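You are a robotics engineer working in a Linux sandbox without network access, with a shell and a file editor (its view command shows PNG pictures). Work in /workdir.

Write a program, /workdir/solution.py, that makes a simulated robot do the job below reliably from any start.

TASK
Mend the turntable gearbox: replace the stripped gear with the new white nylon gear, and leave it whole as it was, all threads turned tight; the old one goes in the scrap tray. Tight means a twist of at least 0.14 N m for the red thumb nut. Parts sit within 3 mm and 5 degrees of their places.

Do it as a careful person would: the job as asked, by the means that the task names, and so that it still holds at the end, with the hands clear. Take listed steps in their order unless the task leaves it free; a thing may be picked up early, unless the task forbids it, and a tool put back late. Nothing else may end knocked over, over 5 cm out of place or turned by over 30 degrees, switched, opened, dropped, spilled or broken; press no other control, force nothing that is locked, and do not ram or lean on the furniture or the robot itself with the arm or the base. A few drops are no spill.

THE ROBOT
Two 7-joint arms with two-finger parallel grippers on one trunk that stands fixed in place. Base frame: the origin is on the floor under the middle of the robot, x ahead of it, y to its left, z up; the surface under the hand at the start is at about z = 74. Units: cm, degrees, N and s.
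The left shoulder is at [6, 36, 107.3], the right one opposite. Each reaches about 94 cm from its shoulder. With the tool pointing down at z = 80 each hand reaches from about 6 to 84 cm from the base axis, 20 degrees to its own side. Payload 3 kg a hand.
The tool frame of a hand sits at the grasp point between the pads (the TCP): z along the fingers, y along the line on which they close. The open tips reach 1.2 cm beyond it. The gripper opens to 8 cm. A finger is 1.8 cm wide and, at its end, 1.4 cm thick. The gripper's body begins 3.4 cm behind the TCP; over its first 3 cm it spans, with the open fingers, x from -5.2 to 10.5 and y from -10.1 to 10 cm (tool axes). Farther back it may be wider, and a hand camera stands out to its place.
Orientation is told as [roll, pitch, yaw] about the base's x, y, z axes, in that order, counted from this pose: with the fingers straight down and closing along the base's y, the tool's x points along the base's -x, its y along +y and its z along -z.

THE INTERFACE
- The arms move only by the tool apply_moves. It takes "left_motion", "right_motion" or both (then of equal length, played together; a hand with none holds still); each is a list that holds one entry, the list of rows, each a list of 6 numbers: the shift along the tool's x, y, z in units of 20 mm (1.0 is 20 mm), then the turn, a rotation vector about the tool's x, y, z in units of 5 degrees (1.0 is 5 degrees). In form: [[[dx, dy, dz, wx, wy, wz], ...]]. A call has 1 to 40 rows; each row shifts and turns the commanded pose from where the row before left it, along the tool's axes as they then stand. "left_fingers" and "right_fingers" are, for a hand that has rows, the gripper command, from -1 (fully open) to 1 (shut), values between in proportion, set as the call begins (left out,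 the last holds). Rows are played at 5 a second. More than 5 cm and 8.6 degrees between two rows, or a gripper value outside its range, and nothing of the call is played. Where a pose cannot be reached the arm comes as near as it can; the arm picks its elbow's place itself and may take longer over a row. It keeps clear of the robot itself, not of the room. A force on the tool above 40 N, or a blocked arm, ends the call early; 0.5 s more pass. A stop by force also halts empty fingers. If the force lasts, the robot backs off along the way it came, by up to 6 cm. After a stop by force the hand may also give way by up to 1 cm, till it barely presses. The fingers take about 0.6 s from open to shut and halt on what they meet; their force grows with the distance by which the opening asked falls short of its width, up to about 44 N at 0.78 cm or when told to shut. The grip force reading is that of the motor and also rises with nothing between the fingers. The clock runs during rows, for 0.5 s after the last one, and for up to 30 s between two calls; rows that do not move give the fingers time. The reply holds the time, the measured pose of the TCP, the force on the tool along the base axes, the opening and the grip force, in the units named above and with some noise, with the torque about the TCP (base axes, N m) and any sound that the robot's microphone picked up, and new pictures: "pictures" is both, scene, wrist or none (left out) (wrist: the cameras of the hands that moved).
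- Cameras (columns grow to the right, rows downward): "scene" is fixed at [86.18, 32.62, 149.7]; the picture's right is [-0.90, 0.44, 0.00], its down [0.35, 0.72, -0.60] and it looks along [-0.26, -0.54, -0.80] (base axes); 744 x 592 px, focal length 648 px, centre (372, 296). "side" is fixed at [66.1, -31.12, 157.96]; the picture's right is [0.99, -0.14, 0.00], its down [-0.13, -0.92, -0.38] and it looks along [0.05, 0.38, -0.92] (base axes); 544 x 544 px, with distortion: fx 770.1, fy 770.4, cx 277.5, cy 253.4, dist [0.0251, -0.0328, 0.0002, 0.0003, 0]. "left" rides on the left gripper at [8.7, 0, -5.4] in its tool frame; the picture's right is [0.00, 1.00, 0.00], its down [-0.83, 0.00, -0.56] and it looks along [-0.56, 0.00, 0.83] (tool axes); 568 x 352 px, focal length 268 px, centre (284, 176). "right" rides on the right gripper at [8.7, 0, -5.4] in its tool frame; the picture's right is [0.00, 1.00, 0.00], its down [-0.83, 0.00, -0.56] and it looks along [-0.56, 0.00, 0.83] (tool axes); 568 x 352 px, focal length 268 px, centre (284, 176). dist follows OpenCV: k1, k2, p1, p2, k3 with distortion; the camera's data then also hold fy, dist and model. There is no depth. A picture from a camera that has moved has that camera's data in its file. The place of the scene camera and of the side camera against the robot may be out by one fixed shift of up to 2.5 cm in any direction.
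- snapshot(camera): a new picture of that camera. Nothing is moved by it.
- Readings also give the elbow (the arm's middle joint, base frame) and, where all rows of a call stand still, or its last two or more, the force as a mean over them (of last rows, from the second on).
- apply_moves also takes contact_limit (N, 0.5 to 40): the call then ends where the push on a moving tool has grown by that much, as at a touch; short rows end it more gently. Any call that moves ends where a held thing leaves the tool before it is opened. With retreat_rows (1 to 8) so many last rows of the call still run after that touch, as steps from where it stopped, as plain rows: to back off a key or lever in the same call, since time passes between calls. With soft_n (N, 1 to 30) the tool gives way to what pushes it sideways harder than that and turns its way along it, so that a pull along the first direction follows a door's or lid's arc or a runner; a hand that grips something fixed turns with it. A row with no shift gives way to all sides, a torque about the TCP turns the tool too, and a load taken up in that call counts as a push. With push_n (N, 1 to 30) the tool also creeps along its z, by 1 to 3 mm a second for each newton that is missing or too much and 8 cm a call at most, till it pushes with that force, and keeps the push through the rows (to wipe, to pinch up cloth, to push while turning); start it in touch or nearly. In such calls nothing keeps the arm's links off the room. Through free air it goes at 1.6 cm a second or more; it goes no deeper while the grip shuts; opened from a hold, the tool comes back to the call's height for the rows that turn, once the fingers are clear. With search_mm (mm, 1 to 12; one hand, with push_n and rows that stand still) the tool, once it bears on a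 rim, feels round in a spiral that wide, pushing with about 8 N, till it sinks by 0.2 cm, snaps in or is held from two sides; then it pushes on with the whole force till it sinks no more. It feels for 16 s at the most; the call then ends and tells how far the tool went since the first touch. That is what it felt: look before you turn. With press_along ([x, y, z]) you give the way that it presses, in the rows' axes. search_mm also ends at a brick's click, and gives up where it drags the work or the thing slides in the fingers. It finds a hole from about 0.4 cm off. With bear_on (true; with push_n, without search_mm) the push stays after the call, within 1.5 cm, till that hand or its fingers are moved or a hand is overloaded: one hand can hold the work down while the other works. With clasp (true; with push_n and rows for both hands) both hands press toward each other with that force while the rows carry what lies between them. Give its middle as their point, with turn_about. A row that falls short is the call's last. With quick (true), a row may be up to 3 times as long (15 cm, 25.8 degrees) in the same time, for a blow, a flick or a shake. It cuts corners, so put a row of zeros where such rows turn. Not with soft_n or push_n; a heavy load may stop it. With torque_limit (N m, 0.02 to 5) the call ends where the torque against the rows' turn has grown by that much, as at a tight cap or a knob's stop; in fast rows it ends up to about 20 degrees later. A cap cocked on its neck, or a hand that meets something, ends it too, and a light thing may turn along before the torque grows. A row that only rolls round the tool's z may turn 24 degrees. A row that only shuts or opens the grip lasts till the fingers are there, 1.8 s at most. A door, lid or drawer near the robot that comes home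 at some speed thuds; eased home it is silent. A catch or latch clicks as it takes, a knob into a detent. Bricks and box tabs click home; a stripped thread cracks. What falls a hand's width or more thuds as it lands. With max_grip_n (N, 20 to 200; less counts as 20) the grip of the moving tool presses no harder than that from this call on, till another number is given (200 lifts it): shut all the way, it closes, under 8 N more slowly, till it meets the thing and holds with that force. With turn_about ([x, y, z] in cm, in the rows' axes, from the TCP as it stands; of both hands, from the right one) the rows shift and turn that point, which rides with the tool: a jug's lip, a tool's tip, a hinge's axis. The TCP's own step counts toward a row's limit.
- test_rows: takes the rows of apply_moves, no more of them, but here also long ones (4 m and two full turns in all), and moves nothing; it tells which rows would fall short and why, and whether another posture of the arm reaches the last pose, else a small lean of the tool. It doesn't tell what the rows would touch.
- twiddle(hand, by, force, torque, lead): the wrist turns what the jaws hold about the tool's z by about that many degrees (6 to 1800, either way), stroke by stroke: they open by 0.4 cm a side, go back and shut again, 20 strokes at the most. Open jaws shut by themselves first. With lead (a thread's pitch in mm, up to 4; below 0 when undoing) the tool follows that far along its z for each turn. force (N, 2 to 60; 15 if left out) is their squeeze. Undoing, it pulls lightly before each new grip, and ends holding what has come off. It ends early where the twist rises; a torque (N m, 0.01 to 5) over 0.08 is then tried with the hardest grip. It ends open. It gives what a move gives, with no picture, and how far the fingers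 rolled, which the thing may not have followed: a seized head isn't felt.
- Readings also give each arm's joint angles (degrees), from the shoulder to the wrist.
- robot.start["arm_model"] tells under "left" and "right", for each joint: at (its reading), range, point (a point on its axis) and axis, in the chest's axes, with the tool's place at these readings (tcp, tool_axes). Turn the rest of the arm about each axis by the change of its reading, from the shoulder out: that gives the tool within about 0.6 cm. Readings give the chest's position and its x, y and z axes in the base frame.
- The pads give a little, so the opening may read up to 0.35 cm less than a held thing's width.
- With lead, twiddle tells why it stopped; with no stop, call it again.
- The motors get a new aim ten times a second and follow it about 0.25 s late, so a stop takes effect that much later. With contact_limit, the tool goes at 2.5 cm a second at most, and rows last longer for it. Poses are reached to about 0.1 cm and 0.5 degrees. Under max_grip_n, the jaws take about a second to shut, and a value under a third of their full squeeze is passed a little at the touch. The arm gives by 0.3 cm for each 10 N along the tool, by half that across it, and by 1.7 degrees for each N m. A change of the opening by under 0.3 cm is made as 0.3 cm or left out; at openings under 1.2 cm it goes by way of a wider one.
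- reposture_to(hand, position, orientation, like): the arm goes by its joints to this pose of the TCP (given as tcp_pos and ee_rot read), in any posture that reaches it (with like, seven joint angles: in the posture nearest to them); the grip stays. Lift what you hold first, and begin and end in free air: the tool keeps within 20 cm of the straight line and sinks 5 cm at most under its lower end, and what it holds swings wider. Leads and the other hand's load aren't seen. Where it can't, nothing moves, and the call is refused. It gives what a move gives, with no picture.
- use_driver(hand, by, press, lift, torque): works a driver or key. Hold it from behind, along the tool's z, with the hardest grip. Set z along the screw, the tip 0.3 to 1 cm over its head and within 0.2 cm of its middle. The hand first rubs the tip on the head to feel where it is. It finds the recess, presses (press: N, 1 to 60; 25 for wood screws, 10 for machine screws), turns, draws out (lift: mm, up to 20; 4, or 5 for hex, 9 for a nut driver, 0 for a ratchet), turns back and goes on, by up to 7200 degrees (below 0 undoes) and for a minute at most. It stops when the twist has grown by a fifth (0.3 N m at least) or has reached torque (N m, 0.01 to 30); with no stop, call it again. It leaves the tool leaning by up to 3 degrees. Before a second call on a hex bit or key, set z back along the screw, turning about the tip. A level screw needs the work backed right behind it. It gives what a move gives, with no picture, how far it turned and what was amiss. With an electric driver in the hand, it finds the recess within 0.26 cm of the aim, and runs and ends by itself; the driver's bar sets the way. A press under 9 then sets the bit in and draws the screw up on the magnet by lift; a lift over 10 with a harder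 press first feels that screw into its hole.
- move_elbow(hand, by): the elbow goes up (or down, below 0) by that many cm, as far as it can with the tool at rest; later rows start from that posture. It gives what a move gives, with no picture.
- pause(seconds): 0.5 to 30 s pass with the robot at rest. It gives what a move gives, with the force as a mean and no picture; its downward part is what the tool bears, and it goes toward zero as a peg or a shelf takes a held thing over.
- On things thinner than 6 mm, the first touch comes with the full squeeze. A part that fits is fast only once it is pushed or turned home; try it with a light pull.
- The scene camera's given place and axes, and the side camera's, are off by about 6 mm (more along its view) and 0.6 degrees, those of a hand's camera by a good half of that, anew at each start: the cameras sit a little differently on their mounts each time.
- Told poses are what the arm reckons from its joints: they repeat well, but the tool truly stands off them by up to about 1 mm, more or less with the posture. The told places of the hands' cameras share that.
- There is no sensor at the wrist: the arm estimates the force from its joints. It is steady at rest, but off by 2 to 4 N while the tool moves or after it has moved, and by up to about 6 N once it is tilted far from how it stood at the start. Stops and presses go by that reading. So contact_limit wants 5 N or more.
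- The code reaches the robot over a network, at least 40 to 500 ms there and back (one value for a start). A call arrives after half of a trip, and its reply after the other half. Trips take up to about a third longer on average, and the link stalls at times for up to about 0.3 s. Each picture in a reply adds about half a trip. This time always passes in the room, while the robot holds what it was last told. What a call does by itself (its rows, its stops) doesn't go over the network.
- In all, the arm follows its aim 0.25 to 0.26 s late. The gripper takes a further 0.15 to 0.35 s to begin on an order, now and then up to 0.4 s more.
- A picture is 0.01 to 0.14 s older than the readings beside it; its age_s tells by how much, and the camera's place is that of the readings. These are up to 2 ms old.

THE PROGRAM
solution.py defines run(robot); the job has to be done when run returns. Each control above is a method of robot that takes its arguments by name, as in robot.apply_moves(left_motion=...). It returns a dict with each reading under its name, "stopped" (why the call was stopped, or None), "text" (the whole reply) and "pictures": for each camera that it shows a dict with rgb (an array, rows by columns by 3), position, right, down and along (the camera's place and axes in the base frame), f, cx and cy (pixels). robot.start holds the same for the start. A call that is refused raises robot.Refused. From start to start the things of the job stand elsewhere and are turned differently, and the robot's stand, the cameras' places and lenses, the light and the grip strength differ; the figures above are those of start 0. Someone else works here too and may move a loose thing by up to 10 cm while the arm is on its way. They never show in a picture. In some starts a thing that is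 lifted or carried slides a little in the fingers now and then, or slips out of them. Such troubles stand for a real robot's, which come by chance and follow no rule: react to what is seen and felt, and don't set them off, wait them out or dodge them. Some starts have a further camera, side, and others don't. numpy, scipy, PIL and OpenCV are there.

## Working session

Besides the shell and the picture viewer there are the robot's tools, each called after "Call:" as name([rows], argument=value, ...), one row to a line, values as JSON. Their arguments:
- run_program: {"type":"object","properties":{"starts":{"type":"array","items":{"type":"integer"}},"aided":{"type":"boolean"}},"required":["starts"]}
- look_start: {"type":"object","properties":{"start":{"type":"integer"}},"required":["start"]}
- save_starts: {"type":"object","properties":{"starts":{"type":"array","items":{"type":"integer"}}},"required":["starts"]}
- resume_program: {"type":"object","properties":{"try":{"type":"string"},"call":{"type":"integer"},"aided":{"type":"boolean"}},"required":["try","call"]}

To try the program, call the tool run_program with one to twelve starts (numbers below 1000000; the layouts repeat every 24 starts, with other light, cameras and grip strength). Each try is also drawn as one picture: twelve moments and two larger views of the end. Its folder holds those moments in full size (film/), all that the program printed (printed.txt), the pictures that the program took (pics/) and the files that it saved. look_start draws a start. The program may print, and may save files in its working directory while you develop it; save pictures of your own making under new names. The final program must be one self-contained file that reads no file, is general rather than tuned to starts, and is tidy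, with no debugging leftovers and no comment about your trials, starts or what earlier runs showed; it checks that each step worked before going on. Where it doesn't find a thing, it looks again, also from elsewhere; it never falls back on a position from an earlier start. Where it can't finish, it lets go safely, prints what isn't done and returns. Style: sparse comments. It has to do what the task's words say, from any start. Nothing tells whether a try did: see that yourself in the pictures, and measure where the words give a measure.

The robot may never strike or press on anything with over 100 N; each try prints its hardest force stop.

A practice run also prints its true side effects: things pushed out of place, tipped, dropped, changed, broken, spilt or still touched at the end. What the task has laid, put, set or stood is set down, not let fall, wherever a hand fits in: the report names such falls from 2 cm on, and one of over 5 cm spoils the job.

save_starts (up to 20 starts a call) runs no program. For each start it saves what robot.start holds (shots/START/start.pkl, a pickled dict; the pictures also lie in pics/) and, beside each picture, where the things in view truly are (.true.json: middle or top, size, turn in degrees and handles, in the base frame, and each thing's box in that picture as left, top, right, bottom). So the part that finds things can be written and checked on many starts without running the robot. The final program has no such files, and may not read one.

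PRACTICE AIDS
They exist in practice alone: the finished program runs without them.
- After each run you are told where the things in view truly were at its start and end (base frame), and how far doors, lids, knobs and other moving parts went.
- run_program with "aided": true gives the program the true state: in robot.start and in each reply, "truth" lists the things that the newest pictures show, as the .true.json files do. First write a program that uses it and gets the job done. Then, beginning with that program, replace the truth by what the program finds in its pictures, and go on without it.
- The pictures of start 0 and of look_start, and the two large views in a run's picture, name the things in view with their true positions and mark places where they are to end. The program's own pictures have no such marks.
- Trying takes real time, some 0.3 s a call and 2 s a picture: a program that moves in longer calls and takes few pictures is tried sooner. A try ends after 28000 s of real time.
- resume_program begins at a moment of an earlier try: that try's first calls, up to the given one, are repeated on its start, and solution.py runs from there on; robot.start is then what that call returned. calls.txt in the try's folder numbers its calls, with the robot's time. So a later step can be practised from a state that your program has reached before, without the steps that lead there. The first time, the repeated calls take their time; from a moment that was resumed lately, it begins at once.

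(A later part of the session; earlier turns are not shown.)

```bash
cd /workdir; sed -n '/take_cover_off/,$p' runs/018_start1/log.txt | cut -c1-210 | head -230
```

```text
> take_cover_off
  > locate left
    #178 381 r  [62.11, 12.49, 85.56] [0.0, -24.6, 3.0] F [-0.1, 2.2, -3.5] w 2.81 0.1  
    #179 387 r  [48.18, -34.11, 97.9] [0.3, -0.1, 20.1] F [-0.5, -0.1, -1.6] w 2.81 0.0  
    #180 392 l  [66.23, -5.82, 85.9] [0.1, 0.3, -15.2] F [-0.4, -1.3, 0.2] w 8.0 0.0  
    #182 PIC 23 left white(62.1, 12.7, 75.0, -39.0, 0)
    fit [ 66.13  -5.74  74.   345.     0.     0.  ] 0.92
    fit [ 66.13  -5.74  74.   345.     0.     0.  ] 0.92
  < locate view case [ 66.13  -5.74 345.  ]
  #183 395 l  [65.4, -5.46, 85.44] [0.1, 0.2, -15.2] F [-0.6, -0.7, 1.4] w 6.4 0.0 fingers=-0.60 
  #184 397 l  [65.38, -5.45, 80.41] [0.1, 0.3, -15.2] F [-0.1, -0.1, 1.9] w 6.4 0.1 contact_limit=10.00 
  #185 398 l  [65.39, -5.46, 80.19] [0.1, 0.2, -15.2] F [0.7, -0.4, 1.9] w 6.4 0.0  
  #186 399 l  [65.38, -5.44, 80.13] [-0.2, -0.2, -14.7] F [0.5, -0.6, 1.1] w 6.4 0.0  
  #187 401 l  [65.34, -5.57, 80.19] [0.0, 0.1, -15.0] F [-0.8, 0.1, 1.0] w 6.4 0.0  
  #188 402 l  [65.32, -5.58, 80.23] [0.0, 0.1, -15.0] F [-0.9, -0.1, 0.8] w 6.4 0.1  
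  #189 403 l  [65.43, -5.47, 80.23] [0.0, 0.1, -15.0] F [-1.0, -0.1, 0.4] w 6.4 0.0  
  #190 404 l  [65.34, -5.59, 80.2] [0.0, 0.1, -15.0] F [-0.3, -0.1, 0.5] w 6.4 0.0  
  #191 405 l  [65.35, -5.57, 80.15] [0.0, 0.1, -15.0] F [0.3, 0.6, 1.1] w 6.4 0.1  
  #192 407 l  [65.37, -5.55, 80.13] [0.0, 0.1, -15.0] F [0.4, 0.5, 1.0] w 4.37 28.1 max_grip_n=30.00 fingers=1.00 
  #193 409 l  [65.37, -5.49, 81.99] [0.0, 0.1, -15.0] F [0.5, -1.1, 0.5] w 4.37 28.2  
  > locate left
    #194 411 l  [65.38, -5.48, 85.46] [0.1, 0.0, -15.1] F [-0.6, 0.1, 0.0] w 4.37 28.4  
    #195 411 l  [66.05, -5.68, 85.91] [0.1, 0.0, -15.1] F [0.6, 0.5, -0.8] w 4.37 28.1  
    #197 PIC 24 left cover(66.8, -5.9, 85.6, -15.0, 0)
    fit [ 66.12  -5.77  74.   345.08   0.     0.  ] 0.91
    fit [ 66.12  -5.77  74.   345.11   0.     0.  ] 0.91
  < locate view case [ 66.12  -5.77 345.08]
> scrap_old_gear
  > locate right
    #198 418 l  [47.94, 34.0, 97.94] [0.0, 0.1, -19.9] F [-0.2, -0.8, -0.4] w 4.37 28.2  
    #199 422 r  [66.2, -5.85, 85.95] [0.1, 0.0, -14.8] F [-0.9, 1.5, -0.6] w 2.81 0.0  
    #201 PIC 25 right cover(48.7, 33.7, 97.6, -20.0, 0)
    fit [ 66.23  -5.85  74.   345.27   0.     0.  ] 0.93
    fit [ 66.23  -5.85  74.   345.28   0.     0.  ] 0.93
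  < locate view case [ 66.23  -5.85 345.27]
  #202 424 r  [66.59, -5.95, 85.45] [0.2, 0.1, -14.8] F [-0.5, 1.6, -1.1] w 2.81 0.0 fingers=0.30 
  #203 427 r  [66.54, -5.98, 79.82] [0.2, 0.0, -14.8] F [0.2, 1.1, -1.4] w 2.81 0.0 contact_limit=10.00 
  #204 428 r  [66.55, -5.96, 79.57] [0.2, 0.0, -14.8] F [0.4, 0.7, 0.6] w 2.81 0.0  
  #205 429 r  [66.53, -5.96, 79.46] [0.2, 0.0, -14.8] F [0.3, 0.3, -1.1] w 2.81 0.1  
  #206 430 r  [66.58, -5.96, 79.57] [-0.1, 0.2, -14.4] F [0.9, 1.0, -1.6] w 2.81 0.1  
  #207 432 r  [66.57, -5.96, 79.52] [-0.1, 0.2, -14.4] F [-0.5, 2.7, -1.8] w 2.81 0.1  
  #208 433 r  [66.48, -5.89, 79.54] [-0.4, -0.3, -14.9] F [-0.1, 1.4, -1.6] w 2.81 0.1  
  #209 434 r  [66.52, -5.91, 79.57] [0.3, -0.1, -14.9] F [0.4, -0.2, -2.6] w 2.81 0.0  
  #210 435 r  [66.54, -5.9, 79.62] [-0.1, 0.1, -14.9] F [-1.2, 0.8, -1.3] w 2.81 0.0  
  #211 437 r  [66.53, -5.95, 79.62] [-0.1, 0.1, -14.5] F [-1.5, 1.0, -1.2] w 1.4 23.9 max_grip_n=30.00 fingers=1.00 
  #212 440 r  [66.51, -5.96, 82.81] [-0.1, 0.1, -14.5] F [-0.1, -1.0, -1.9] w 1.4 23.6  
  #213 441 r  [66.5, -5.94, 85.53] [-0.2, 0.2, -14.5] F [1.2, -0.4, -1.4] w 1.4 23.5  
  #214 443 r  [71.84, -18.59, 87.58] [-0.1, 0.1, 14.7] F [-0.1, -0.6, 0.2] w 1.4 23.5  
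  #216 PIC 26 right stripped(71.8, -18.5, 86.4, 15.0, 0)
  > set_down right [ 71.8  -18.58] 74.40 [arr,arr]
    > approach right [ 71.8  -18.58] 76.55 2.80 [arr,arr] 0.00
    < approach [3.40,[ 71.8  -18.58  76.55  67.33   0.     0.  ]] 
    #217 447 r  [71.78, -18.59, 85.48] [-0.1, 0.1, 67.3] F [-0.2, 0.6, -1.8] w 1.4 23.5  
    #218 451 r  [71.86, -18.59, 77.54] [-0.1, 0.1, 67.2] F [-0.8, -0.3, -1.8] w 1.4 23.6 contact_limit=10.00 
    #219 453 r  [71.82, -18.53, 76.6] [-0.1, 0.1, 67.2] F [0.3, -0.1, -0.1] w 1.4 23.1 contact_limit=6.00 stopped in row 10 (right hand): the force on the tool changed by as much as was asked; the commanded pos
    #220 455 r  [71.86, -18.52, 76.6] [-0.1, 0.1, 67.2] F [0.2, -0.2, 0.2] w 1.4 23.5 contact_limit=6.00 stopped in row 4 (right hand): the force on the tool changed by as much as was asked; the commanded pose 
    #221 456 r  [71.86, -18.52, 76.59] [-0.1, 0.1, 67.2] F [0.2, -0.1, -0.1] w 2.81 0.1 fingers=0.30 
    #222 457 r  [71.78, -18.61, 79.07] [-0.1, 0.1, 67.2] F [-0.8, 2.1, 0.1] w 2.81 0.0  
> fit_new_gear
  > bring new gear right
    > approach left [62.19 12.44 74.    0.    0.    0.  ] 76.15 2.80 [arr,arr]
    < approach [0.09,[62.19 12.44 76.15 22.25 -0.    0.  ]] 
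    > approach right [62.19 12.44 74.    0.    0.    0.  ] 76.15 2.80 [arr,arr]
    < approach [0.04,[62.19 12.44 76.15 63.27 -0.    0.  ]] 
  > pick right new gear
    > sight right new gear
      > approach right [62.19 12.44 74.    0.    0.    0.  ] 76.15 2.80 [arr,arr]
      < approach [0.04,[62.19 12.44 76.15 63.27 -0.    0.  ]] 
      #223 459 r  [71.84, -18.56, 85.47] [-0.1, 0.1, 67.2] F [1.1, 0.9, -2.8] w 2.81 0.0  
      #224 463 r  [62.06, 12.37, 85.54] [0.3, -0.3, 63.7] F [1.5, -1.4, 0.9] w 2.81 0.1 fingers=0.30 
      #226 PIC 27 right stripped(71.8, -18.5, 75.4, 68.0, 0)
      > identify new gear [view]
      < identify [62.17 12.54 74.    1.44  0.    0.  ] 
    < sight [62.17 12.54 76.15 63.27 -0.    0.  ] 
    #227 465 r  [62.01, 12.42, 85.53] [0.3, -0.3, 63.7] F [0.7, -1.7, 0.5] w 2.81 0.0  
    #228 468 r  [62.04, 12.43, 78.36] [0.2, -0.3, 63.7] F [0.3, 0.5, -0.4] w 2.81 0.2 contact_limit=10.00 
    #230 PIC 28 right 
    > identify new gear [view]
    < identify [62.16 12.56 74.    1.5   0.    0.  ] 
    #231 471 r  [62.0, 12.49, 76.46] [0.2, -0.3, 63.7] F [0.4, 0.9, -0.4] w 2.81 0.0 contact_limit=10.00 
    #232 472 r  [62.05, 12.47, 76.16] [0.3, -0.3, 63.7] F [0.3, 1.4, 0.7] w 2.81 0.0  
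    #233 473 r  [62.09, 12.56, 76.14] [-0.1, 0.3, 63.2] F [1.3, 1.2, 0.9] w 2.81 0.1  
    #234 474 r  [62.1, 12.48, 76.14] [-0.2, -0.2, 63.2] F [1.5, -0.1, -0.6] w 2.81 0.1  
    #235 476 r  [62.23, 12.52, 76.17] [0.2, 0.0, 63.2] F [0.2, 0.0, 0.4] w 2.81 0.2  
    #236 477 r  [62.14, 12.59, 76.11] [0.2, 0.0, 63.2] F [0.9, -0.3, 0.2] w 2.81 0.1  
    #237 478 r  [62.2, 12.53, 76.17] [0.2, 0.0, 63.2] F [1.1, -0.3, 0.4] w 2.81 0.0  
    #238 479 r  [62.19, 12.55, 76.16] [-0.3, 0.2, 63.3] F [0.3, -1.3, 0.3] w 1.4 27.1 max_grip_n=30.00 fingers=1.00 
  < pick [62.17 12.54 74.    1.44  0.    0.  ] 
  #240 PIC 29 right white(62.2, 12.6, 75.0, -38.0, 0)
  > in_hand right view 2.16
  < in_hand [ 0.02 -0.05 -2.16] 
  > locate right
    #241 483 r  [62.16, 12.55, 85.54] [-0.3, 0.1, 63.2] F [1.6, -0.2, -1.3] w 1.4 27.5  
    #242 486 r  [66.28, -5.93, 86.03] [0.0, 0.0, -14.5] F [-0.1, 1.3, -0.1] w 1.4 27.3  
    #244 PIC 30 right white(66.2, -5.7, 84.9, -116.0, 0)
    fit [ 66.16  -5.84  74.   345.25   0.     0.  ] 0.84
    fit [ 66.16  -5.84  74.   345.25   0.     0.  ] 0.83
  < locate view case [ 66.16  -5.84 345.25]
  > in_hand right view 2.16
  < in_hand [-0.01  0.06 -2.16] 
  > seat right [ 66.49  -5.98  79.56 -12.89   0.     0.  ] 82.36
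    #245 488 r  [66.5, -5.97, 86.05] [0.0, 0.0, -12.9] F [0.7, 2.0, -1.7] w 1.4 27.6  
    #246 490 r  [66.49, -5.96, 82.74] [0.0, -0.1, -12.9] F [-1.1, 1.8, 0.6] w 1.4 27.7 contact_limit=10.00 
    #247 491 r  [66.52, -5.95, 82.44] [0.0, 0.0, -12.9] F [-1.0, 2.0, -0.5] w 1.4 27.6  
    #248 492 r  [66.52, -6.08, 82.35] [0.0, 0.0, -12.9] F [-1.2, 1.5, -1.1] w 1.4 27.5  
    #249 494 r  [66.45, -5.97, 82.36] [0.0, 0.0, -12.9] F [-0.5, 0.4, -1.8] w 1.4 27.3  
    #250 495 r  [66.46, -5.97, 82.43] [0.0, -0.1, -12.9] F [-0.2, 0.3, -1.3] w 1.4 27.2  
    #251 496 r  [66.46, -5.97, 82.29] [0.0, 0.0, -12.9] F [0.8, 1.5, -0.2] w 1.4 28.2  
    #252 497 r  [66.54, -6.05, 82.36] [0.0, 0.0, -12.9] F [0.7, 0.4, -0.4] w 1.4 28.3  
    #253 498 r  [66.47, -5.94, 82.32] [0.0, 0.0, -12.9] F [0.6, 0.1, -1.2] w 1.4 27.6  
    #254 504 r  [66.47, -5.94, 79.58] [0.0, 0.0, -12.9] F [0.1, 0.1, -1.9] w 1.4 27.1 contact_limit=6.00 stopped in row 26 (right hand): the force on the tool changed by as much as was asked; the commanded pose
    #255 506 r  [66.47, -5.94, 79.58] [0.0, 0.0, -12.9] F [-0.1, 0.1, -1.5] w 1.4 27.2 contact_limit=6.00 stopped in row 3 (right hand): the force on the tool changed by as much as was asked; the commanded pose
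  #256 507 r  [66.46, -5.94, 79.57] [0.0, 0.0, -12.9] F [0.2, 0.3, -1.8] w 2.81 0.0 fingers=0.30 
  #257 509 r  [66.48, -5.92, 81.52] [0.0, 0.0, -12.9] F [-1.8, 0.1, -2.7] w 2.81 0.1  
> put_cover_on
  > locate left
    #258 510 r  [66.53, -5.91, 85.55] [0.0, -0.1, -12.9] F [0.8, -1.2, -0.4] w 2.81 0.0  
    #259 514 r  [48.08, -34.03, 98.0] [0.0, 0.0, 20.2] F [0.3, -0.6, -1.6] w 2.81 0.1  
    #260 519 l  [66.15, -5.8, 85.8] [0.1, -0.2, -14.7] F [1.2, -0.3, 1.6] w 4.37 28.2  
    #262 PIC 31 left white(66.4, -5.8, 78.4, -115.0, 0) cover(66.9, -6.0, 85.5, -14.0, 0)
    fit [ 66.09  -5.75  74.   345.08   0.     0.  ] 0.92
    fit [ 66.09  -5.75  74.   345.08   0.     0.  ] 0.92
  < locate view case [ 66.09  -5.75 345.08]
  > seat left [ 65.33  -5.55  80.13 -14.92   0.     0.  ] 81.83
    #263 522 l  [65.29, -5.44, 85.86] [0.1, -0.2, -14.7] F [0.1, -0.7, 0.5] w 4.37 27.6  
    #264 524 l  [65.36, -5.48, 81.98] [0.1, -0.2, -14.7] F [0.1, -0.3, 1.2] w 4.37 27.7 contact_limit=10.00 
    #265 524 l  [65.36, -5.45, 81.78] [0.0, -0.2, -14.7] F [-0.2, -0.5, 1.7] w 4.37 27.8  
    #266 526 l  [65.35, -5.57, 81.74] [0.3, 0.2, -14.7] F [-1.2, 0.0, 0.0] w 4.37 28.2  
    #267 527 l  [65.37, -5.53, 81.88] [-0.1, 0.1, -15.0] F [-0.4, -0.7, 1.8] w 4.37 27.7  
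    #268 528 l  [65.32, -5.6, 81.79] [-0.1, 0.1, -15.0] F [-0.2, -0.3, 1.6] w 4.37 28.0  
    #269 529 l  [65.36, -5.55, 81.8] [-0.1, 0.1, -15.0] F [-0.4, 0.6, 0.7] w 4.37 28.3  
    #270 530 l  [65.3, -5.5, 81.79] [-0.1, 0.1, -15.0] F [-1.5, 0.7, 1.4] w 4.37 27.6  
    #271 532 l  [65.29, -5.51, 81.87] [-0.1, 0.1, -15.0] F [-0.8, -0.4, 0.6] w 4.37 27.8  
    #272 536 l  [65.33, -5.59, 80.14] [0.3, -0.1, -15.0] F [0.3, 1.3, 5.7] w 4.37 27.6 contact_limit=6.00 
  #273 537 l  [65.31, -5.57, 79.94] [0.3, -0.1, -15.0] F [-0.7, -0.1, 2.3] w 6.44 0.1 fingers=-0.60 
  #274 538 l  [65.28, -5.53, 81.94] [0.3, -0.1, -15.0] F [0.8, 0.5, 1.0] w 6.44 0.0  
> put_nut_on -7.20
  > bring first nut right
    > approach left [ 59.23 -14.41  74.    66.78   0.     0.  ] 75.50 3.60 [arr,arr]
    < approach [2.04,[ 59.23 -14.41  75.5   46.56  -0.     0.  ]] 
    > approach right [ 59.23 -14.41  74.    66.78   0.     0.  ] 75.50 3.60 [arr,arr]
    < approach [0.07,[ 59.23 -14.41  75.5   59.58  -0.     0.  ]] 
  > pick right first nut
    > sight right first nut
      > approach right [ 59.23 -14.41  74.    66.78   0.     0.  ] 75.50 3.60 [arr,arr]
      < approach [0.07,[ 59.23 -14.41  75.5   59.58  -0.     0.  ]] 
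      #275 540 l  [65.3, -5.56, 85.57] [0.2, -0.1, -15.0] F [-0.5, -0.8, 1.6] w 6.44 0.1  
      #276 545 l  [47.92, 33.93, 98.1] [0.2, 0.0, -19.9] F [0.1, -1.1, 0.7] w 6.44 0.1  
      #277 548 r  [59.32, -14.38, 85.52] [0.0, 0.2, 59.7] F [0.6, -1.2, -1.0] w 3.63 0.1 fingers=0.10 
      #279 PIC 32 right cover(66.1, -5.7, 79.8, -15.0, 0)
      > identify first nut [view]
      < identify [ 59.25 -14.41  74.    59.33   0.     0.  ] 
    < sight [ 59.25 -14.41  75.5   59.58  -0.     0.  ] 
    #280 550 r  [59.32, -14.41, 85.51] [0.0, 0.1, 59.7] F [0.6, -1.1, -0.9] w 3.63 0.0  
    #281 554 r  [59.28, -14.44, 77.65] [0.0, 0.1, 59.7] F [1.9, 0.2, -1.8] w 3.63 0.1 contact_limit=10.00 
    #283 PIC 33 right 
    > identify first nut [view]
    < identify [ 59.27 -14.42  74.    64.04   0.     0.  ] 
    #284 556 r  [59.32, -14.41, 75.77] [0.0, 0.1, 59.7] F [0.0, 0.2, -1.6] w 3.63 0.1 contact_limit=10.00 
    #285 557 r  [59.31, -14.39, 75.46] [0.0, 0.1, 59.7] F [-0.2, 0.5, -0.2] w 3.63 0.1  
    #286 558 r  [59.27, -14.43, 75.51] [0.0, 0.1, 59.7] F [-0.6, 1.0, -1.3] w 3.63 0.1  
    #287 560 r  [59.27, -14.42, 75.5] [0.0, 0.1, 59.7] F [-0.5, 0.9, -1.4] w 2.07 28.1 max_grip_n=30.00 fingers=1.00 
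  < pick [ 59.25 -14.41  74.    59.33   0.     0.  ] 
  > start_nut right -7.20
    > locate right
      #288 562 r  [59.27, -14.39, 85.44] [0.0, 0.1, 59.7] F [-1.1, 1.6, -2.2] w 2.07 27.9  
      #289 566 r  [66.13, -5.71, 85.99] [-0.1, 0.0, -14.8] F [-0.5, 1.0, -2.1] w 2.07 27.4  
      #291 PIC 34 right nut(66.1, -5.6, 85.3, 90.0, 0)
      fit [ 66.21  -5.84  74.   345.28   0.     0.  ] 0.85
      fit [ 66.21  -5.84  74.   345.29   0.     0.  ] 0.86
    < locate view case [ 66.21  -5.84 345.29]
    #292 576 r  [59.27, -3.97, 85.5] [0.1, 0.2, -163.8] F [1.0, -0.6, -0.6] w 2.07 27.7  
    #293 577 r  [59.24, -4.03, 83.06] [0.1, 0.2, -163.8] F [-0.5, 2.0, -0.8] w 2.07 27.8 contact_limit=10.00 
    #294 578 r  [59.25, -4.03, 82.78] [0.1, 0.2, -163.8] F [-1.2, 1.6, -0.7] w 2.07 28.4  
    #295 580 r  [59.19, -4.01, 82.18] [0.3, 0.1, -163.8] F [0.3, 1.0, -0.9] w 2.07 27.5 contact_limit=6.00 stopped in row 7 (right hand): the force on the tool changed by as much as was asked; the commanded pos
    #296 582 r  [59.2, -4.01, 82.18] [0.3, 0.1, -163.8] F [0.5, 1.5, -1.1] w 2.07 27.8 contact_limit=6.00 stopped in row 4 (right hand): the force on the tool changed by as much as was asked; the commanded pose
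    #297 582 r  [59.2, -4.01, 82.17] [0.3, 0.1, -163.8] F [-0.5, 0.9, 1.9] w 2.07 27.7  
    #298 588 r  [59.2, -4.03, 82.09] [0.5, 0.5, -44.0] F [0.8, 2.2, -1.1] w 2.07 27.9  
    #299 589 r  [59.21, -4.03, 82.2] [0.3, 0.6, -43.8] F [1.4, 0.8, -10.2] w 2.07 27.5  
    #300 590 r  [59.19, -3.99, 82.1] [0.6, 0.4, -43.8] F [-1.7, 0.8, -4.7] w 2.07 27.4  
  < start_nut [59.24 -4.01] 
  #301 592 r  [59.25, -3.98, 82.19] [0.6, 0.4, -43.8] F [-0.4, -0.9, -0.8] w 3.59 0.0 fingers=0.10 
  #302 595 r  [59.26, -4.01, 82.19] [-0.4, -0.3, -164.0] F [2.0, -0.1, -1.4] w 3.59 0.1  
  #303 597 r  [59.24, -3.98, 82.2] [-0.3, -0.3, -164.0] F [0.4, 1.7, -1.3] w 2.07 17.5 max_grip_n=20.00 fingers=1.00 
  #304 598 r  [59.25, -3.99, 82.2] [-0.2, -0.4, 172.2] F [0.9, -1.0, 1.6] w 2.07 16.8 torque_limit=0.10 stopped in row 3 (right hand): the torque grew by the amount asked; the commanded pose is now the measured
  #305 599 r  [59.25, -4.0, 82.18] [-0.2, -0.4, 172.1] F [1.1, 0.7, 0.4] w 3.59 0.0 fingers=0.10 
  #306 600 r  [59.19, -3.99, 82.03] [0.2, 0.0, -163.8] F [-0.6, 0.4, -0.5] w 3.59 0.0  
  #307 601 r  [59.19, -3.96, 82.07] [0.1, 0.1, -163.8] F [0.0, 1.2, -0.5] w 2.07 40.2 max_grip_n=200.00 fingers=1.00 
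  #308 613 r  [59.17, -4.02, 82.05] [-0.1, 0.1, 96.3] F [-0.3, -0.2, 0.8] w 2.07 39.8 torque_limit=0.22 
  #309 614 r  [59.24, -3.94, 82.05] [-0.1, 0.1, 96.3] F [0.9, 0.7, -0.3] w 3.55 0.1 fingers=0.10 
  #310 616 r  [59.29, -4.02, 82.04] [0.0, 0.0, -163.9] F [-1.3, -1.0, 0.3] w 3.55 0.0  
  #311 617 r  [59.25, -3.97, 82.04] [0.1, 0.1, -164.0] F [-0.9, -0.5, -1.2] w 2.11 18.0 max_grip_n=20.00 fingers=1.00 
  #312 620 r  [59.14, -3.97, 81.97] [0.1, 0.1, -44.2] F [-1.7, 1.4, 2.6] w 2.11 18.6 torque_limit=0.10 
  #313 622 r  [59.2, -4.03, 81.89] [0.1, 0.1, -44.2] F [0.3, 0.1, 0.6] w 3.59 0.0 fingers=0.10 
  #314 625 r  [59.23, -4.03, 81.92] [0.0, 0.0, -163.7] F [-0.5, 0.8, 0.4] w 3.59 0.1  
  #315 626 r  [59.22, -3.99, 81.93] [0.0, 0.1, -163.8] F [1.1, 1.2, 0.8] w 2.11 18.3 max_grip_n=20.00 fingers=1.00 
  #316 629 r  [59.13, -3.95, 81.87] [0.0, 0.1, -44.1] F [-1.3, -1.0, 1.3] w 2.11 17.9 torque_limit=0.10 
  #317 630 r  [59.23, -4.06, 81.76] [0.0, 0.1, -44.1] F [0.6, -0.1, 1.2] w 3.59 0.1 fingers=0.10 
  #318 634 r  [59.27, -3.99, 81.79] [-0.1, 0.0, -163.7] F [-1.5, 0.7, -0.6] w 3.59 0.0  
  #319 635 r  [59.26, -4.0, 81.76] [-0.1, -0.1, -163.9] F [-0.6, 1.0, -2.4] w 2.11 18.9 max_grip_n=20.00 fingers=1.00 
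  #320 639 r  [59.12, -3.97, 81.73] [-0.1, 0.2, -44.2] F [-6.1, -2.0, 3.1] w 2.11 18.6 torque_limit=0.10 
  #321 640 r  [59.12, -3.97, 81.74] [-0.1, 0.2, -44.5] F [0.2, 0.0, 0.6] w 3.63 0.1 fingers=0.10 
  #322 643 r  [59.2, -4.01, 81.69] [0.1, 0.1, -163.7] F [-0.6, 0.6, -0.5] w 3.63 0.0  
  #323 645 r  [59.21, -4.01, 81.64] [0.1, 0.1, -163.9] F [0.1, 0.6, -0.4] w 2.07 17.5 max_grip_n=20.00 fingers=1.00 
  #324 646 r  [59.21, -4.02, 81.64] [0.0, 0.1, -169.4] F [-1.2, 1.6, -0.6] w 2.07 18.4 torque_limit=0.10 stopped in row 2 (right hand): the torque grew by the amount asked; the commanded pose is now the measure
  #325 647 r  [59.21, -4.02, 81.64] [0.1, 0.1, -169.5] F [-0.7, 0.2, -1.2] w 3.59 0.2 fingers=0.10 
  #326 648 r  [59.22, -4.02, 81.78] [0.1, 0.1, -163.9] F [-0.3, 0.1, -0.3] w 3.59 0.0  
  #327 649 r  [59.23, -4.02, 81.77] [0.1, 0.1, -163.9] F [-0.3, 0.8, -0.2] w 2.07 39.7 max_grip_n=200.00 fingers=1.00 
  #328 658 r  [59.18, -4.1, 81.76] [0.1, 0.2, 96.1] F [-2.8, -3.7, 0.2] w 2.07 40.1 torque_limit=0.22 
  #329 660 r  [59.22, -4.02, 81.76] [0.1, 0.2, 96.1] F [-1.1, -1.7, -0.6] w 3.55 0.1 fingers=0.10 
  #330 661 r  [59.23, -3.98, 81.76] [0.2, 0.1, -163.4] F [0.6, -0.9, -1.0] w 3.55 0.0  
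  #331 663 r  [59.21, -3.99, 81.8] [0.2, 0.1, -163.8] F [0.2, -0.6, -0.1] w 2.11 18.6 max_grip_n=20.00 fingers=1.00 
  #332 664 r  [59.21, -4.04, 81.79] [0.2, 0.1, 158.8] F [1.0, -1.0, -0.5] w 2.11 18.9 torque_limit=0.10 stopped in row 3 (right hand): the torque grew by the amount asked; the commanded pose is now the measured
  #333 665 r  [59.21, -4.04, 81.79] [0.2, 0.1, 158.8] F [1.2, -0.1, -0.6] w 3.59 0.1 fingers=0.10 
  #334 666 r  [59.25, -3.99, 81.69] [0.1, 0.0, -163.3] F [-0.5, 1.8, 0.8] w 3.59 0.1  
  #335 668 r  [59.27, -4.04, 81.68] [0.1, -0.1, -163.6] F [0.9, 1.5, 0.2] w 2.07 40.0 max_grip_n=200.00 fingers=1.00 
  #336 677 r  [59.17, -4.1, 81.64] [0.1, 0.2, 96.2] F [-2.8, -3.4, -0.1] w 2.07 39.9 torque_limit=0.22 
  #337 678 r  [59.16, -4.1, 81.64] [0.1, 0.1, 96.2] F [0.0, 0.7, -2.3] w 3.55 0.0 fingers=0.10 
  #338 680 r  [59.27, -4.0, 81.75] [0.1, 0.0, -163.5] F [-1.6, -0.1, -0.7] w 3.55 0.1  
  #339 682 r  [59.26, -3.97, 81.71] [0.0, -0.1, -163.7] F [-3.8, 2.0, -2.0] w 2.11 17.7 max_grip_n=20.00 fingers=1.00 
  #340 685 r  [59.14, -3.96, 81.66] [-0.1, -0.1, -44.2] F [-4.3, -0.4, 0.8] w 2.11 18.1 torque_limit=0.10 
  #341 687 r  [59.14, -3.96, 81.67] [-0.2, -0.2, -44.5] F [0.7, 0.6, -0.8] w 3.59 0.2 fingers=0.10 
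  #342 690 r  [59.31, -4.05, 81.59] [-0.1, -0.1, -163.6] F [-0.2, -1.5, -0.9] w 3.59 0.1  
  #343 692 r  [59.26, -3.98, 81.59] [-0.2, -0.2, -163.7] F [-0.8, 0.4, -1.5] w 2.11 17.0 max_grip_n=20.00 fingers=1.00 
  #344 696 r  [59.09, -3.94, 81.53] [-0.1, 0.2, -44.1] F [-6.7, -0.8, 0.3] w 2.11 17.4 torque_limit=0.10 
  #345 697 r  [59.09, -3.94, 81.53] [0.0, 0.2, -44.3] F [-1.1, -1.1, -1.1] w 3.59 0.0 fingers=0.10 
  #346 700 r  [59.26, -4.01, 81.52] [0.3, 0.1, -163.6] F [0.5, 0.4, 0.5] w 3.59 0.1  
  #347 702 r  [59.25, -3.97, 81.53] [0.2, 0.1, -163.9] F [0.5, 1.4, 0.2] w 2.11 17.9 max_grip_n=20.00 fingers=1.00 
  #348 705 r  [59.09, -3.93, 81.5] [-0.1, 0.3, -44.0] F [-6.6, 1.6, -1.5] w 2.11 17.4 torque_limit=0.10 
  #349 707 r  [59.09, -3.92, 81.51] [-0.1, 0.3, -44.2] F [-1.3, 1.2, -1.5] w 3.59 0.0 fingers=0.10 
```

View /workdir/runs/018_start1/film.png

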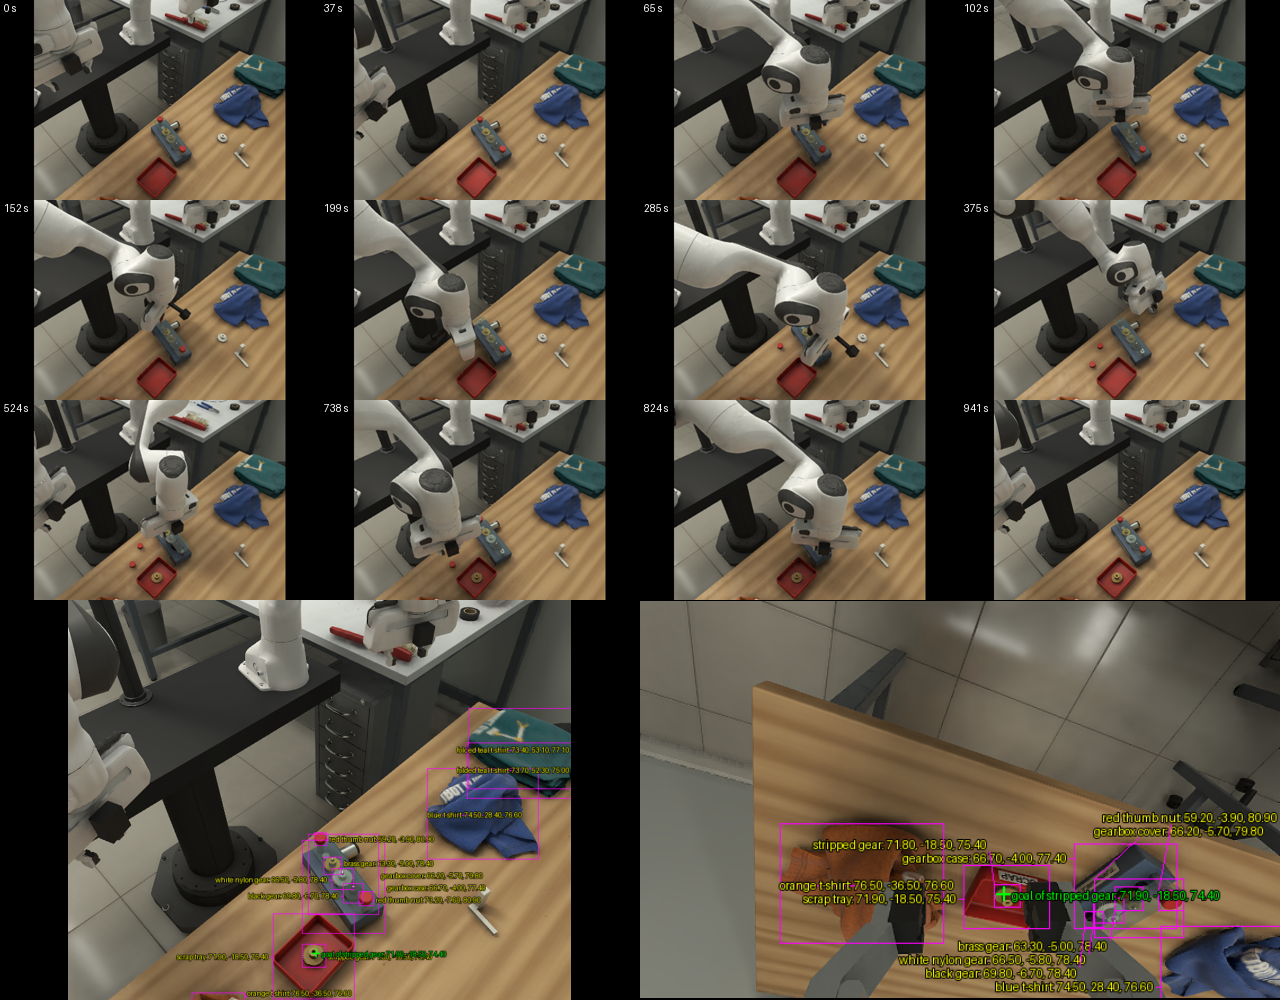

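```bash
cd /workdir; grep -A200 "^  #349" runs/018_start1/log.txt | grep -v "fingers=" | cut -c1-150 | head -90
```

```text
  #350 710 r  [59.26, -4.04, 81.48] [0.2, 0.1, -163.4] F [0.2, 0.8, -0.4] w 3.59 0.1  
  #352 715 r  [59.31, -4.14, 81.47] [0.1, -0.1, -44.1] F [-1.1, -0.4, -1.5] w 2.11 18.3 torque_limit=0.10 
  #354 719 r  [59.3, -3.95, 81.42] [0.1, 0.2, -163.4] F [1.6, 1.8, -1.3] w 3.59 0.2  
  #356 721 r  [59.25, -3.96, 81.43] [0.0, 0.3, -164.6] F [-1.5, 0.3, 0.6] w 2.11 18.0 torque_limit=0.10 stopped in row 2 (right hand): the torque grew
  #358 723 r  [59.25, -3.96, 81.54] [0.0, 0.3, -164.6] F [-0.2, -0.6, 0.8] w 3.59 0.0  
  #360 726 r  [59.26, -3.97, 81.53] [0.0, -0.1, -166.4] F [0.5, 1.3, -0.2] w 2.07 39.7 torque_limit=0.22 stopped in row 3 (right hand): the torque gre
  #361 726 r  [59.25, -3.98, 81.53] [0.0, -0.1, -168.7] F [1.3, -0.3, -0.2] w 2.07 40.1  
  #363 729 r  [59.26, -3.9, 83.52] [0.1, -0.1, -169.2] F [-1.4, -0.4, -0.6] w 3.55 0.0  
> put_nut_on 7.20
  > bring second nut right
    > approach left [ 62.72 -21.09  74.   159.6    0.     0.  ] 75.50 3.60 [arr,arr]
    < approach [0.25,[ 62.72 -21.09  75.5  -15.19  -7.43   0.  ]] 
    > approach right [ 62.72 -21.09  74.   159.6    0.     0.  ] 75.50 3.60 [arr,arr]
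    < approach [0.07,[ 62.72 -21.09  75.5  -22.77  -0.     0.  ]] 
  > pick right second nut
    > sight right second nut
      > approach right [ 62.72 -21.09  74.   159.6    0.     0.  ] 75.50 3.60 [arr,arr]
      < approach [0.07,[ 62.72 -21.09  75.5  -22.77  -0.     0.  ]] 
      #364 730 r  [59.26, -3.95, 85.47] [0.1, -0.1, -169.3] F [-1.3, -1.0, -0.6] w 3.55 0.0  
      #368 PIC 35 right nut(59.2, -3.9, 80.9, -85.0, 0)
      > identify second nut [view]
      < identify [ 62.71 -21.08  74.   156.97   0.     0.  ] 
    < sight [ 62.71 -21.08  75.5  -22.77  -0.     0.  ] 
    #369 741 r  [62.76, -21.05, 85.46] [-0.2, 0.0, -22.8] F [1.2, 2.0, -2.7] w 3.55 0.1  
    #370 745 r  [62.77, -21.08, 77.66] [-0.2, 0.0, -22.8] F [-1.6, 0.0, 0.2] w 3.55 0.1 contact_limit=10.00 
    #372 PIC 36 right 
    > identify second nut [view]
    < identify [ 62.68 -21.11  74.   155.51   0.     0.  ] 
    #373 748 r  [62.76, -21.08, 75.73] [-0.2, 0.0, -22.8] F [-0.7, -0.6, 0.1] w 3.55 0.0 contact_limit=10.00 
    #374 749 r  [62.75, -21.07, 75.43] [-0.2, -0.1, -22.8] F [-0.4, 0.7, -1.3] w 3.55 0.0  
    #375 750 r  [62.75, -21.07, 75.48] [-0.2, 0.0, -22.8] F [-0.7, -0.3, -0.8] w 3.55 0.1  
    #376 751 r  [62.7, -21.11, 75.43] [0.2, 0.2, -22.7] F [-1.9, -0.9, 0.6] w 3.55 0.0  
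  < pick [ 62.71 -21.08  74.   156.97   0.     0.  ] 
  > start_nut right 7.20
    > locate right
      #378 755 r  [62.68, -21.11, 85.46] [0.2, 0.2, -22.8] F [0.6, 1.2, -1.4] w 2.07 27.0  
      #379 757 r  [66.14, -5.9, 86.01] [0.3, 0.2, -14.6] F [0.4, -0.4, 0.1] w 2.07 27.1  
      #381 PIC 37 right nut(66.1, -5.8, 85.4, -98.0, 0)
      fit [ 66.2   -5.82  74.   345.22   0.     0.  ] 0.87
      fit [ 66.2   -5.82  74.   345.22   0.     0.  ] 0.86
    < locate view case [ 66.2   -5.82 345.22]
    #382 767 r  [73.13, -7.75, 85.5] [-0.3, -0.1, -172.3] F [1.2, 0.5, -0.8] w 2.07 27.4  
    #383 768 r  [73.16, -7.73, 83.18] [-0.3, 0.0, -171.8] F [0.0, 0.1, 0.0] w 2.07 27.1 contact_limit=10.00 
    #384 769 r  [73.18, -7.73, 82.84] [-0.3, 0.0, -171.8] F [0.5, 0.3, 0.0] w 2.07 27.8  
    #385 770 r  [73.18, -7.74, 82.79] [-0.3, 0.0, -172.3] F [1.0, -0.5, 0.1] w 2.07 27.2  
    #386 771 r  [73.22, -7.62, 82.83] [0.1, 0.3, -172.3] F [1.2, 0.2, -0.4] w 2.07 27.2  
    #387 773 r  [73.17, -7.68, 82.81] [0.0, -0.1, -172.0] F [-0.7, -0.1, 0.2] w 2.07 27.6  
    #388 775 r  [73.1, -7.67, 82.15] [0.2, 0.0, -172.0] F [0.1, 1.6, -0.6] w 2.07 27.0 contact_limit=6.00 stopped in row 7 (right hand): the force on 
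    #389 776 r  [73.1, -7.67, 82.14] [0.2, 0.0, -172.0] F [0.4, 1.8, -1.0] w 2.07 27.7 contact_limit=6.00 stopped in row 4 (right hand): the force on 
    #390 777 r  [73.1, -7.67, 82.14] [0.1, 0.0, -172.0] F [-0.1, 1.9, 0.9] w 2.07 27.2  
    #391 782 r  [73.1, -7.71, 82.09] [0.0, 0.1, -52.3] F [-3.0, -1.4, 3.6] w 2.07 27.5  
    #392 784 r  [73.04, -7.62, 82.25] [0.1, 0.1, -51.9] F [-2.3, 0.7, -9.5] w 2.07 27.5  
    #393 785 r  [73.12, -7.69, 82.08] [0.2, 0.2, -52.0] F [-1.7, 1.0, -3.1] w 2.07 27.4  
  < start_nut [73.17 -7.66] 
  #395 790 r  [73.16, -7.66, 82.07] [-0.1, -0.2, -171.7] F [-3.6, -1.2, -0.2] w 3.59 0.0  
  #397 793 r  [73.17, -7.7, 82.18] [0.1, -0.3, 134.1] F [-0.3, 0.2, -1.0] w 2.07 17.3 torque_limit=0.10 stopped in row 4 (right hand): the torque grew
  #399 796 r  [73.17, -7.69, 81.93] [0.3, -0.2, -171.8] F [-1.1, 0.5, 0.0] w 3.59 0.1  
  #401 806 r  [73.11, -7.73, 82.01] [0.2, 0.2, 87.9] F [-0.1, -1.4, -1.5] w 2.07 40.1 torque_limit=0.22 
  #403 809 r  [73.14, -7.68, 81.99] [0.3, -0.1, -172.0] F [0.2, 0.2, -2.1] w 3.59 0.0  
  #405 814 r  [73.11, -7.67, 81.98] [0.0, 0.0, -52.6] F [-2.6, -0.5, 1.2] w 2.11 18.2 torque_limit=0.10 
  #407 818 r  [73.15, -7.7, 81.86] [0.0, -0.1, -171.9] F [0.2, 0.7, -1.3] w 3.63 0.1  
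  #409 823 r  [73.09, -7.66, 81.82] [-0.3, 0.1, -52.7] F [-6.2, -4.6, 1.4] w 2.11 18.5 torque_limit=0.10 
  #411 827 r  [73.19, -7.69, 81.77] [0.2, -0.2, -172.2] F [0.4, 0.4, -1.0] w 3.59 0.0  
  #413 832 r  [73.12, -7.66, 81.72] [0.0, -0.2, -52.7] F [-4.5, -1.1, 1.3] w 2.07 19.3 torque_limit=0.10 
  #415 837 r  [73.15, -7.67, 81.67] [0.2, 0.1, -172.1] F [2.9, 1.7, -1.3] w 3.59 0.0  
  #417 842 r  [73.1, -7.74, 81.6] [0.3, 0.0, 61.3] F [-1.8, -0.3, -2.6] w 2.11 18.5 torque_limit=0.10 stopped in row 7 (right hand): the torque grew b
  #419 845 r  [73.15, -7.69, 81.79] [-0.1, 0.0, -171.8] F [-1.1, 0.7, 0.1] w 3.63 0.1  
  #421 858 r  [73.15, -7.75, 81.74] [-0.1, 0.2, 87.9] F [-1.6, -1.0, -0.1] w 2.07 40.4 torque_limit=0.22 
  #423 861 r  [73.17, -7.69, 81.78] [0.0, -0.1, -171.6] F [0.1, -0.3, -1.4] w 3.59 0.0  
  #425 864 r  [73.17, -7.7, 81.73] [0.1, -0.1, 158.7] F [0.5, -0.3, -0.2] w 2.11 18.2 torque_limit=0.10 stopped in row 3 (right hand): the torque grew
  #427 866 r  [73.2, -7.66, 81.72] [0.2, -0.1, -172.2] F [0.2, -0.1, -1.1] w 3.63 0.1  
  #429 876 r  [73.13, -7.73, 81.66] [0.2, -0.1, 87.6] F [-1.6, -1.5, -1.5] w 2.07 40.2 torque_limit=0.22 
  #431 879 r  [73.17, -7.61, 81.75] [0.2, 0.3, -172.2] F [0.8, 0.4, -0.1] w 3.55 0.1  
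  #433 882 r  [73.17, -7.7, 81.7] [-0.1, -0.1, -176.6] F [1.0, 1.8, -1.7] w 2.11 18.4 torque_limit=0.10 stopped in row 2 (right hand): the torque grew
  #435 884 r  [73.17, -7.69, 81.58] [-0.1, -0.1, -172.0] F [0.9, 0.9, -0.6] w 3.59 0.1  
  #437 896 r  [73.15, -7.74, 81.55] [-0.1, 0.1, 87.4] F [-4.9, -0.9, 0.5] w 2.07 40.1 torque_limit=0.22 
  #439 900 r  [73.12, -7.63, 81.56] [-0.1, -0.3, -171.8] F [0.0, -0.2, 0.1] w 3.59 0.0  
  #441 904 r  [73.15, -7.7, 81.53] [0.0, -0.1, -52.6] F [-5.8, -4.3, 3.2] w 2.11 18.7 torque_limit=0.10 
  #443 909 r  [73.13, -7.6, 81.53] [0.0, -0.1, -172.0] F [-0.5, 0.2, 0.9] w 3.59 0.2  
  #445 914 r  [73.14, -7.71, 81.46] [0.1, 0.2, -52.4] F [0.0, -0.5, -1.0] w 2.11 17.1 torque_limit=0.10 
  #447 918 r  [73.14, -7.68, 81.47] [0.1, -0.1, -171.8] F [0.1, 1.0, -1.3] w 3.59 0.0  
  #449 922 r  [73.19, -7.66, 81.46] [0.1, -0.3, 59.4] F [-0.3, 0.0, -0.6] w 2.11 19.4 torque_limit=0.10 stopped in row 8 (right hand): the torque grew
  #451 925 r  [73.19, -7.63, 81.51] [0.1, -0.1, -171.9] F [0.0, 0.4, -1.5] w 3.59 0.1  
  #453 930 r  [73.22, -7.7, 81.48] [0.1, 0.1, 174.3] F [-4.1, -0.7, 3.6] w 2.07 40.2 torque_limit=0.22 stopped in row 6 (right hand): the torque grew 
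  #454 931 r  [73.21, -7.71, 81.48] [0.1, 0.1, 172.0] F [-1.9, 0.3, 1.0] w 2.07 40.1  
  #456 933 r  [73.2, -7.68, 83.5] [0.1, 0.1, 171.5] F [0.8, -0.1, -1.8] w 3.67 0.1  
> put_back
> finish
  #457 934 l  [47.91, 33.93, 98.1] [0.2, 0.0, -19.9] F [-0.5, -1.9, 2.4] w 6.44 0.1  
  #458 935 r  [73.18, -7.69, 85.53] [0.1, 0.1, 171.5] F [0.2, 1.8, -1.9] w 3.67 0.1  
```

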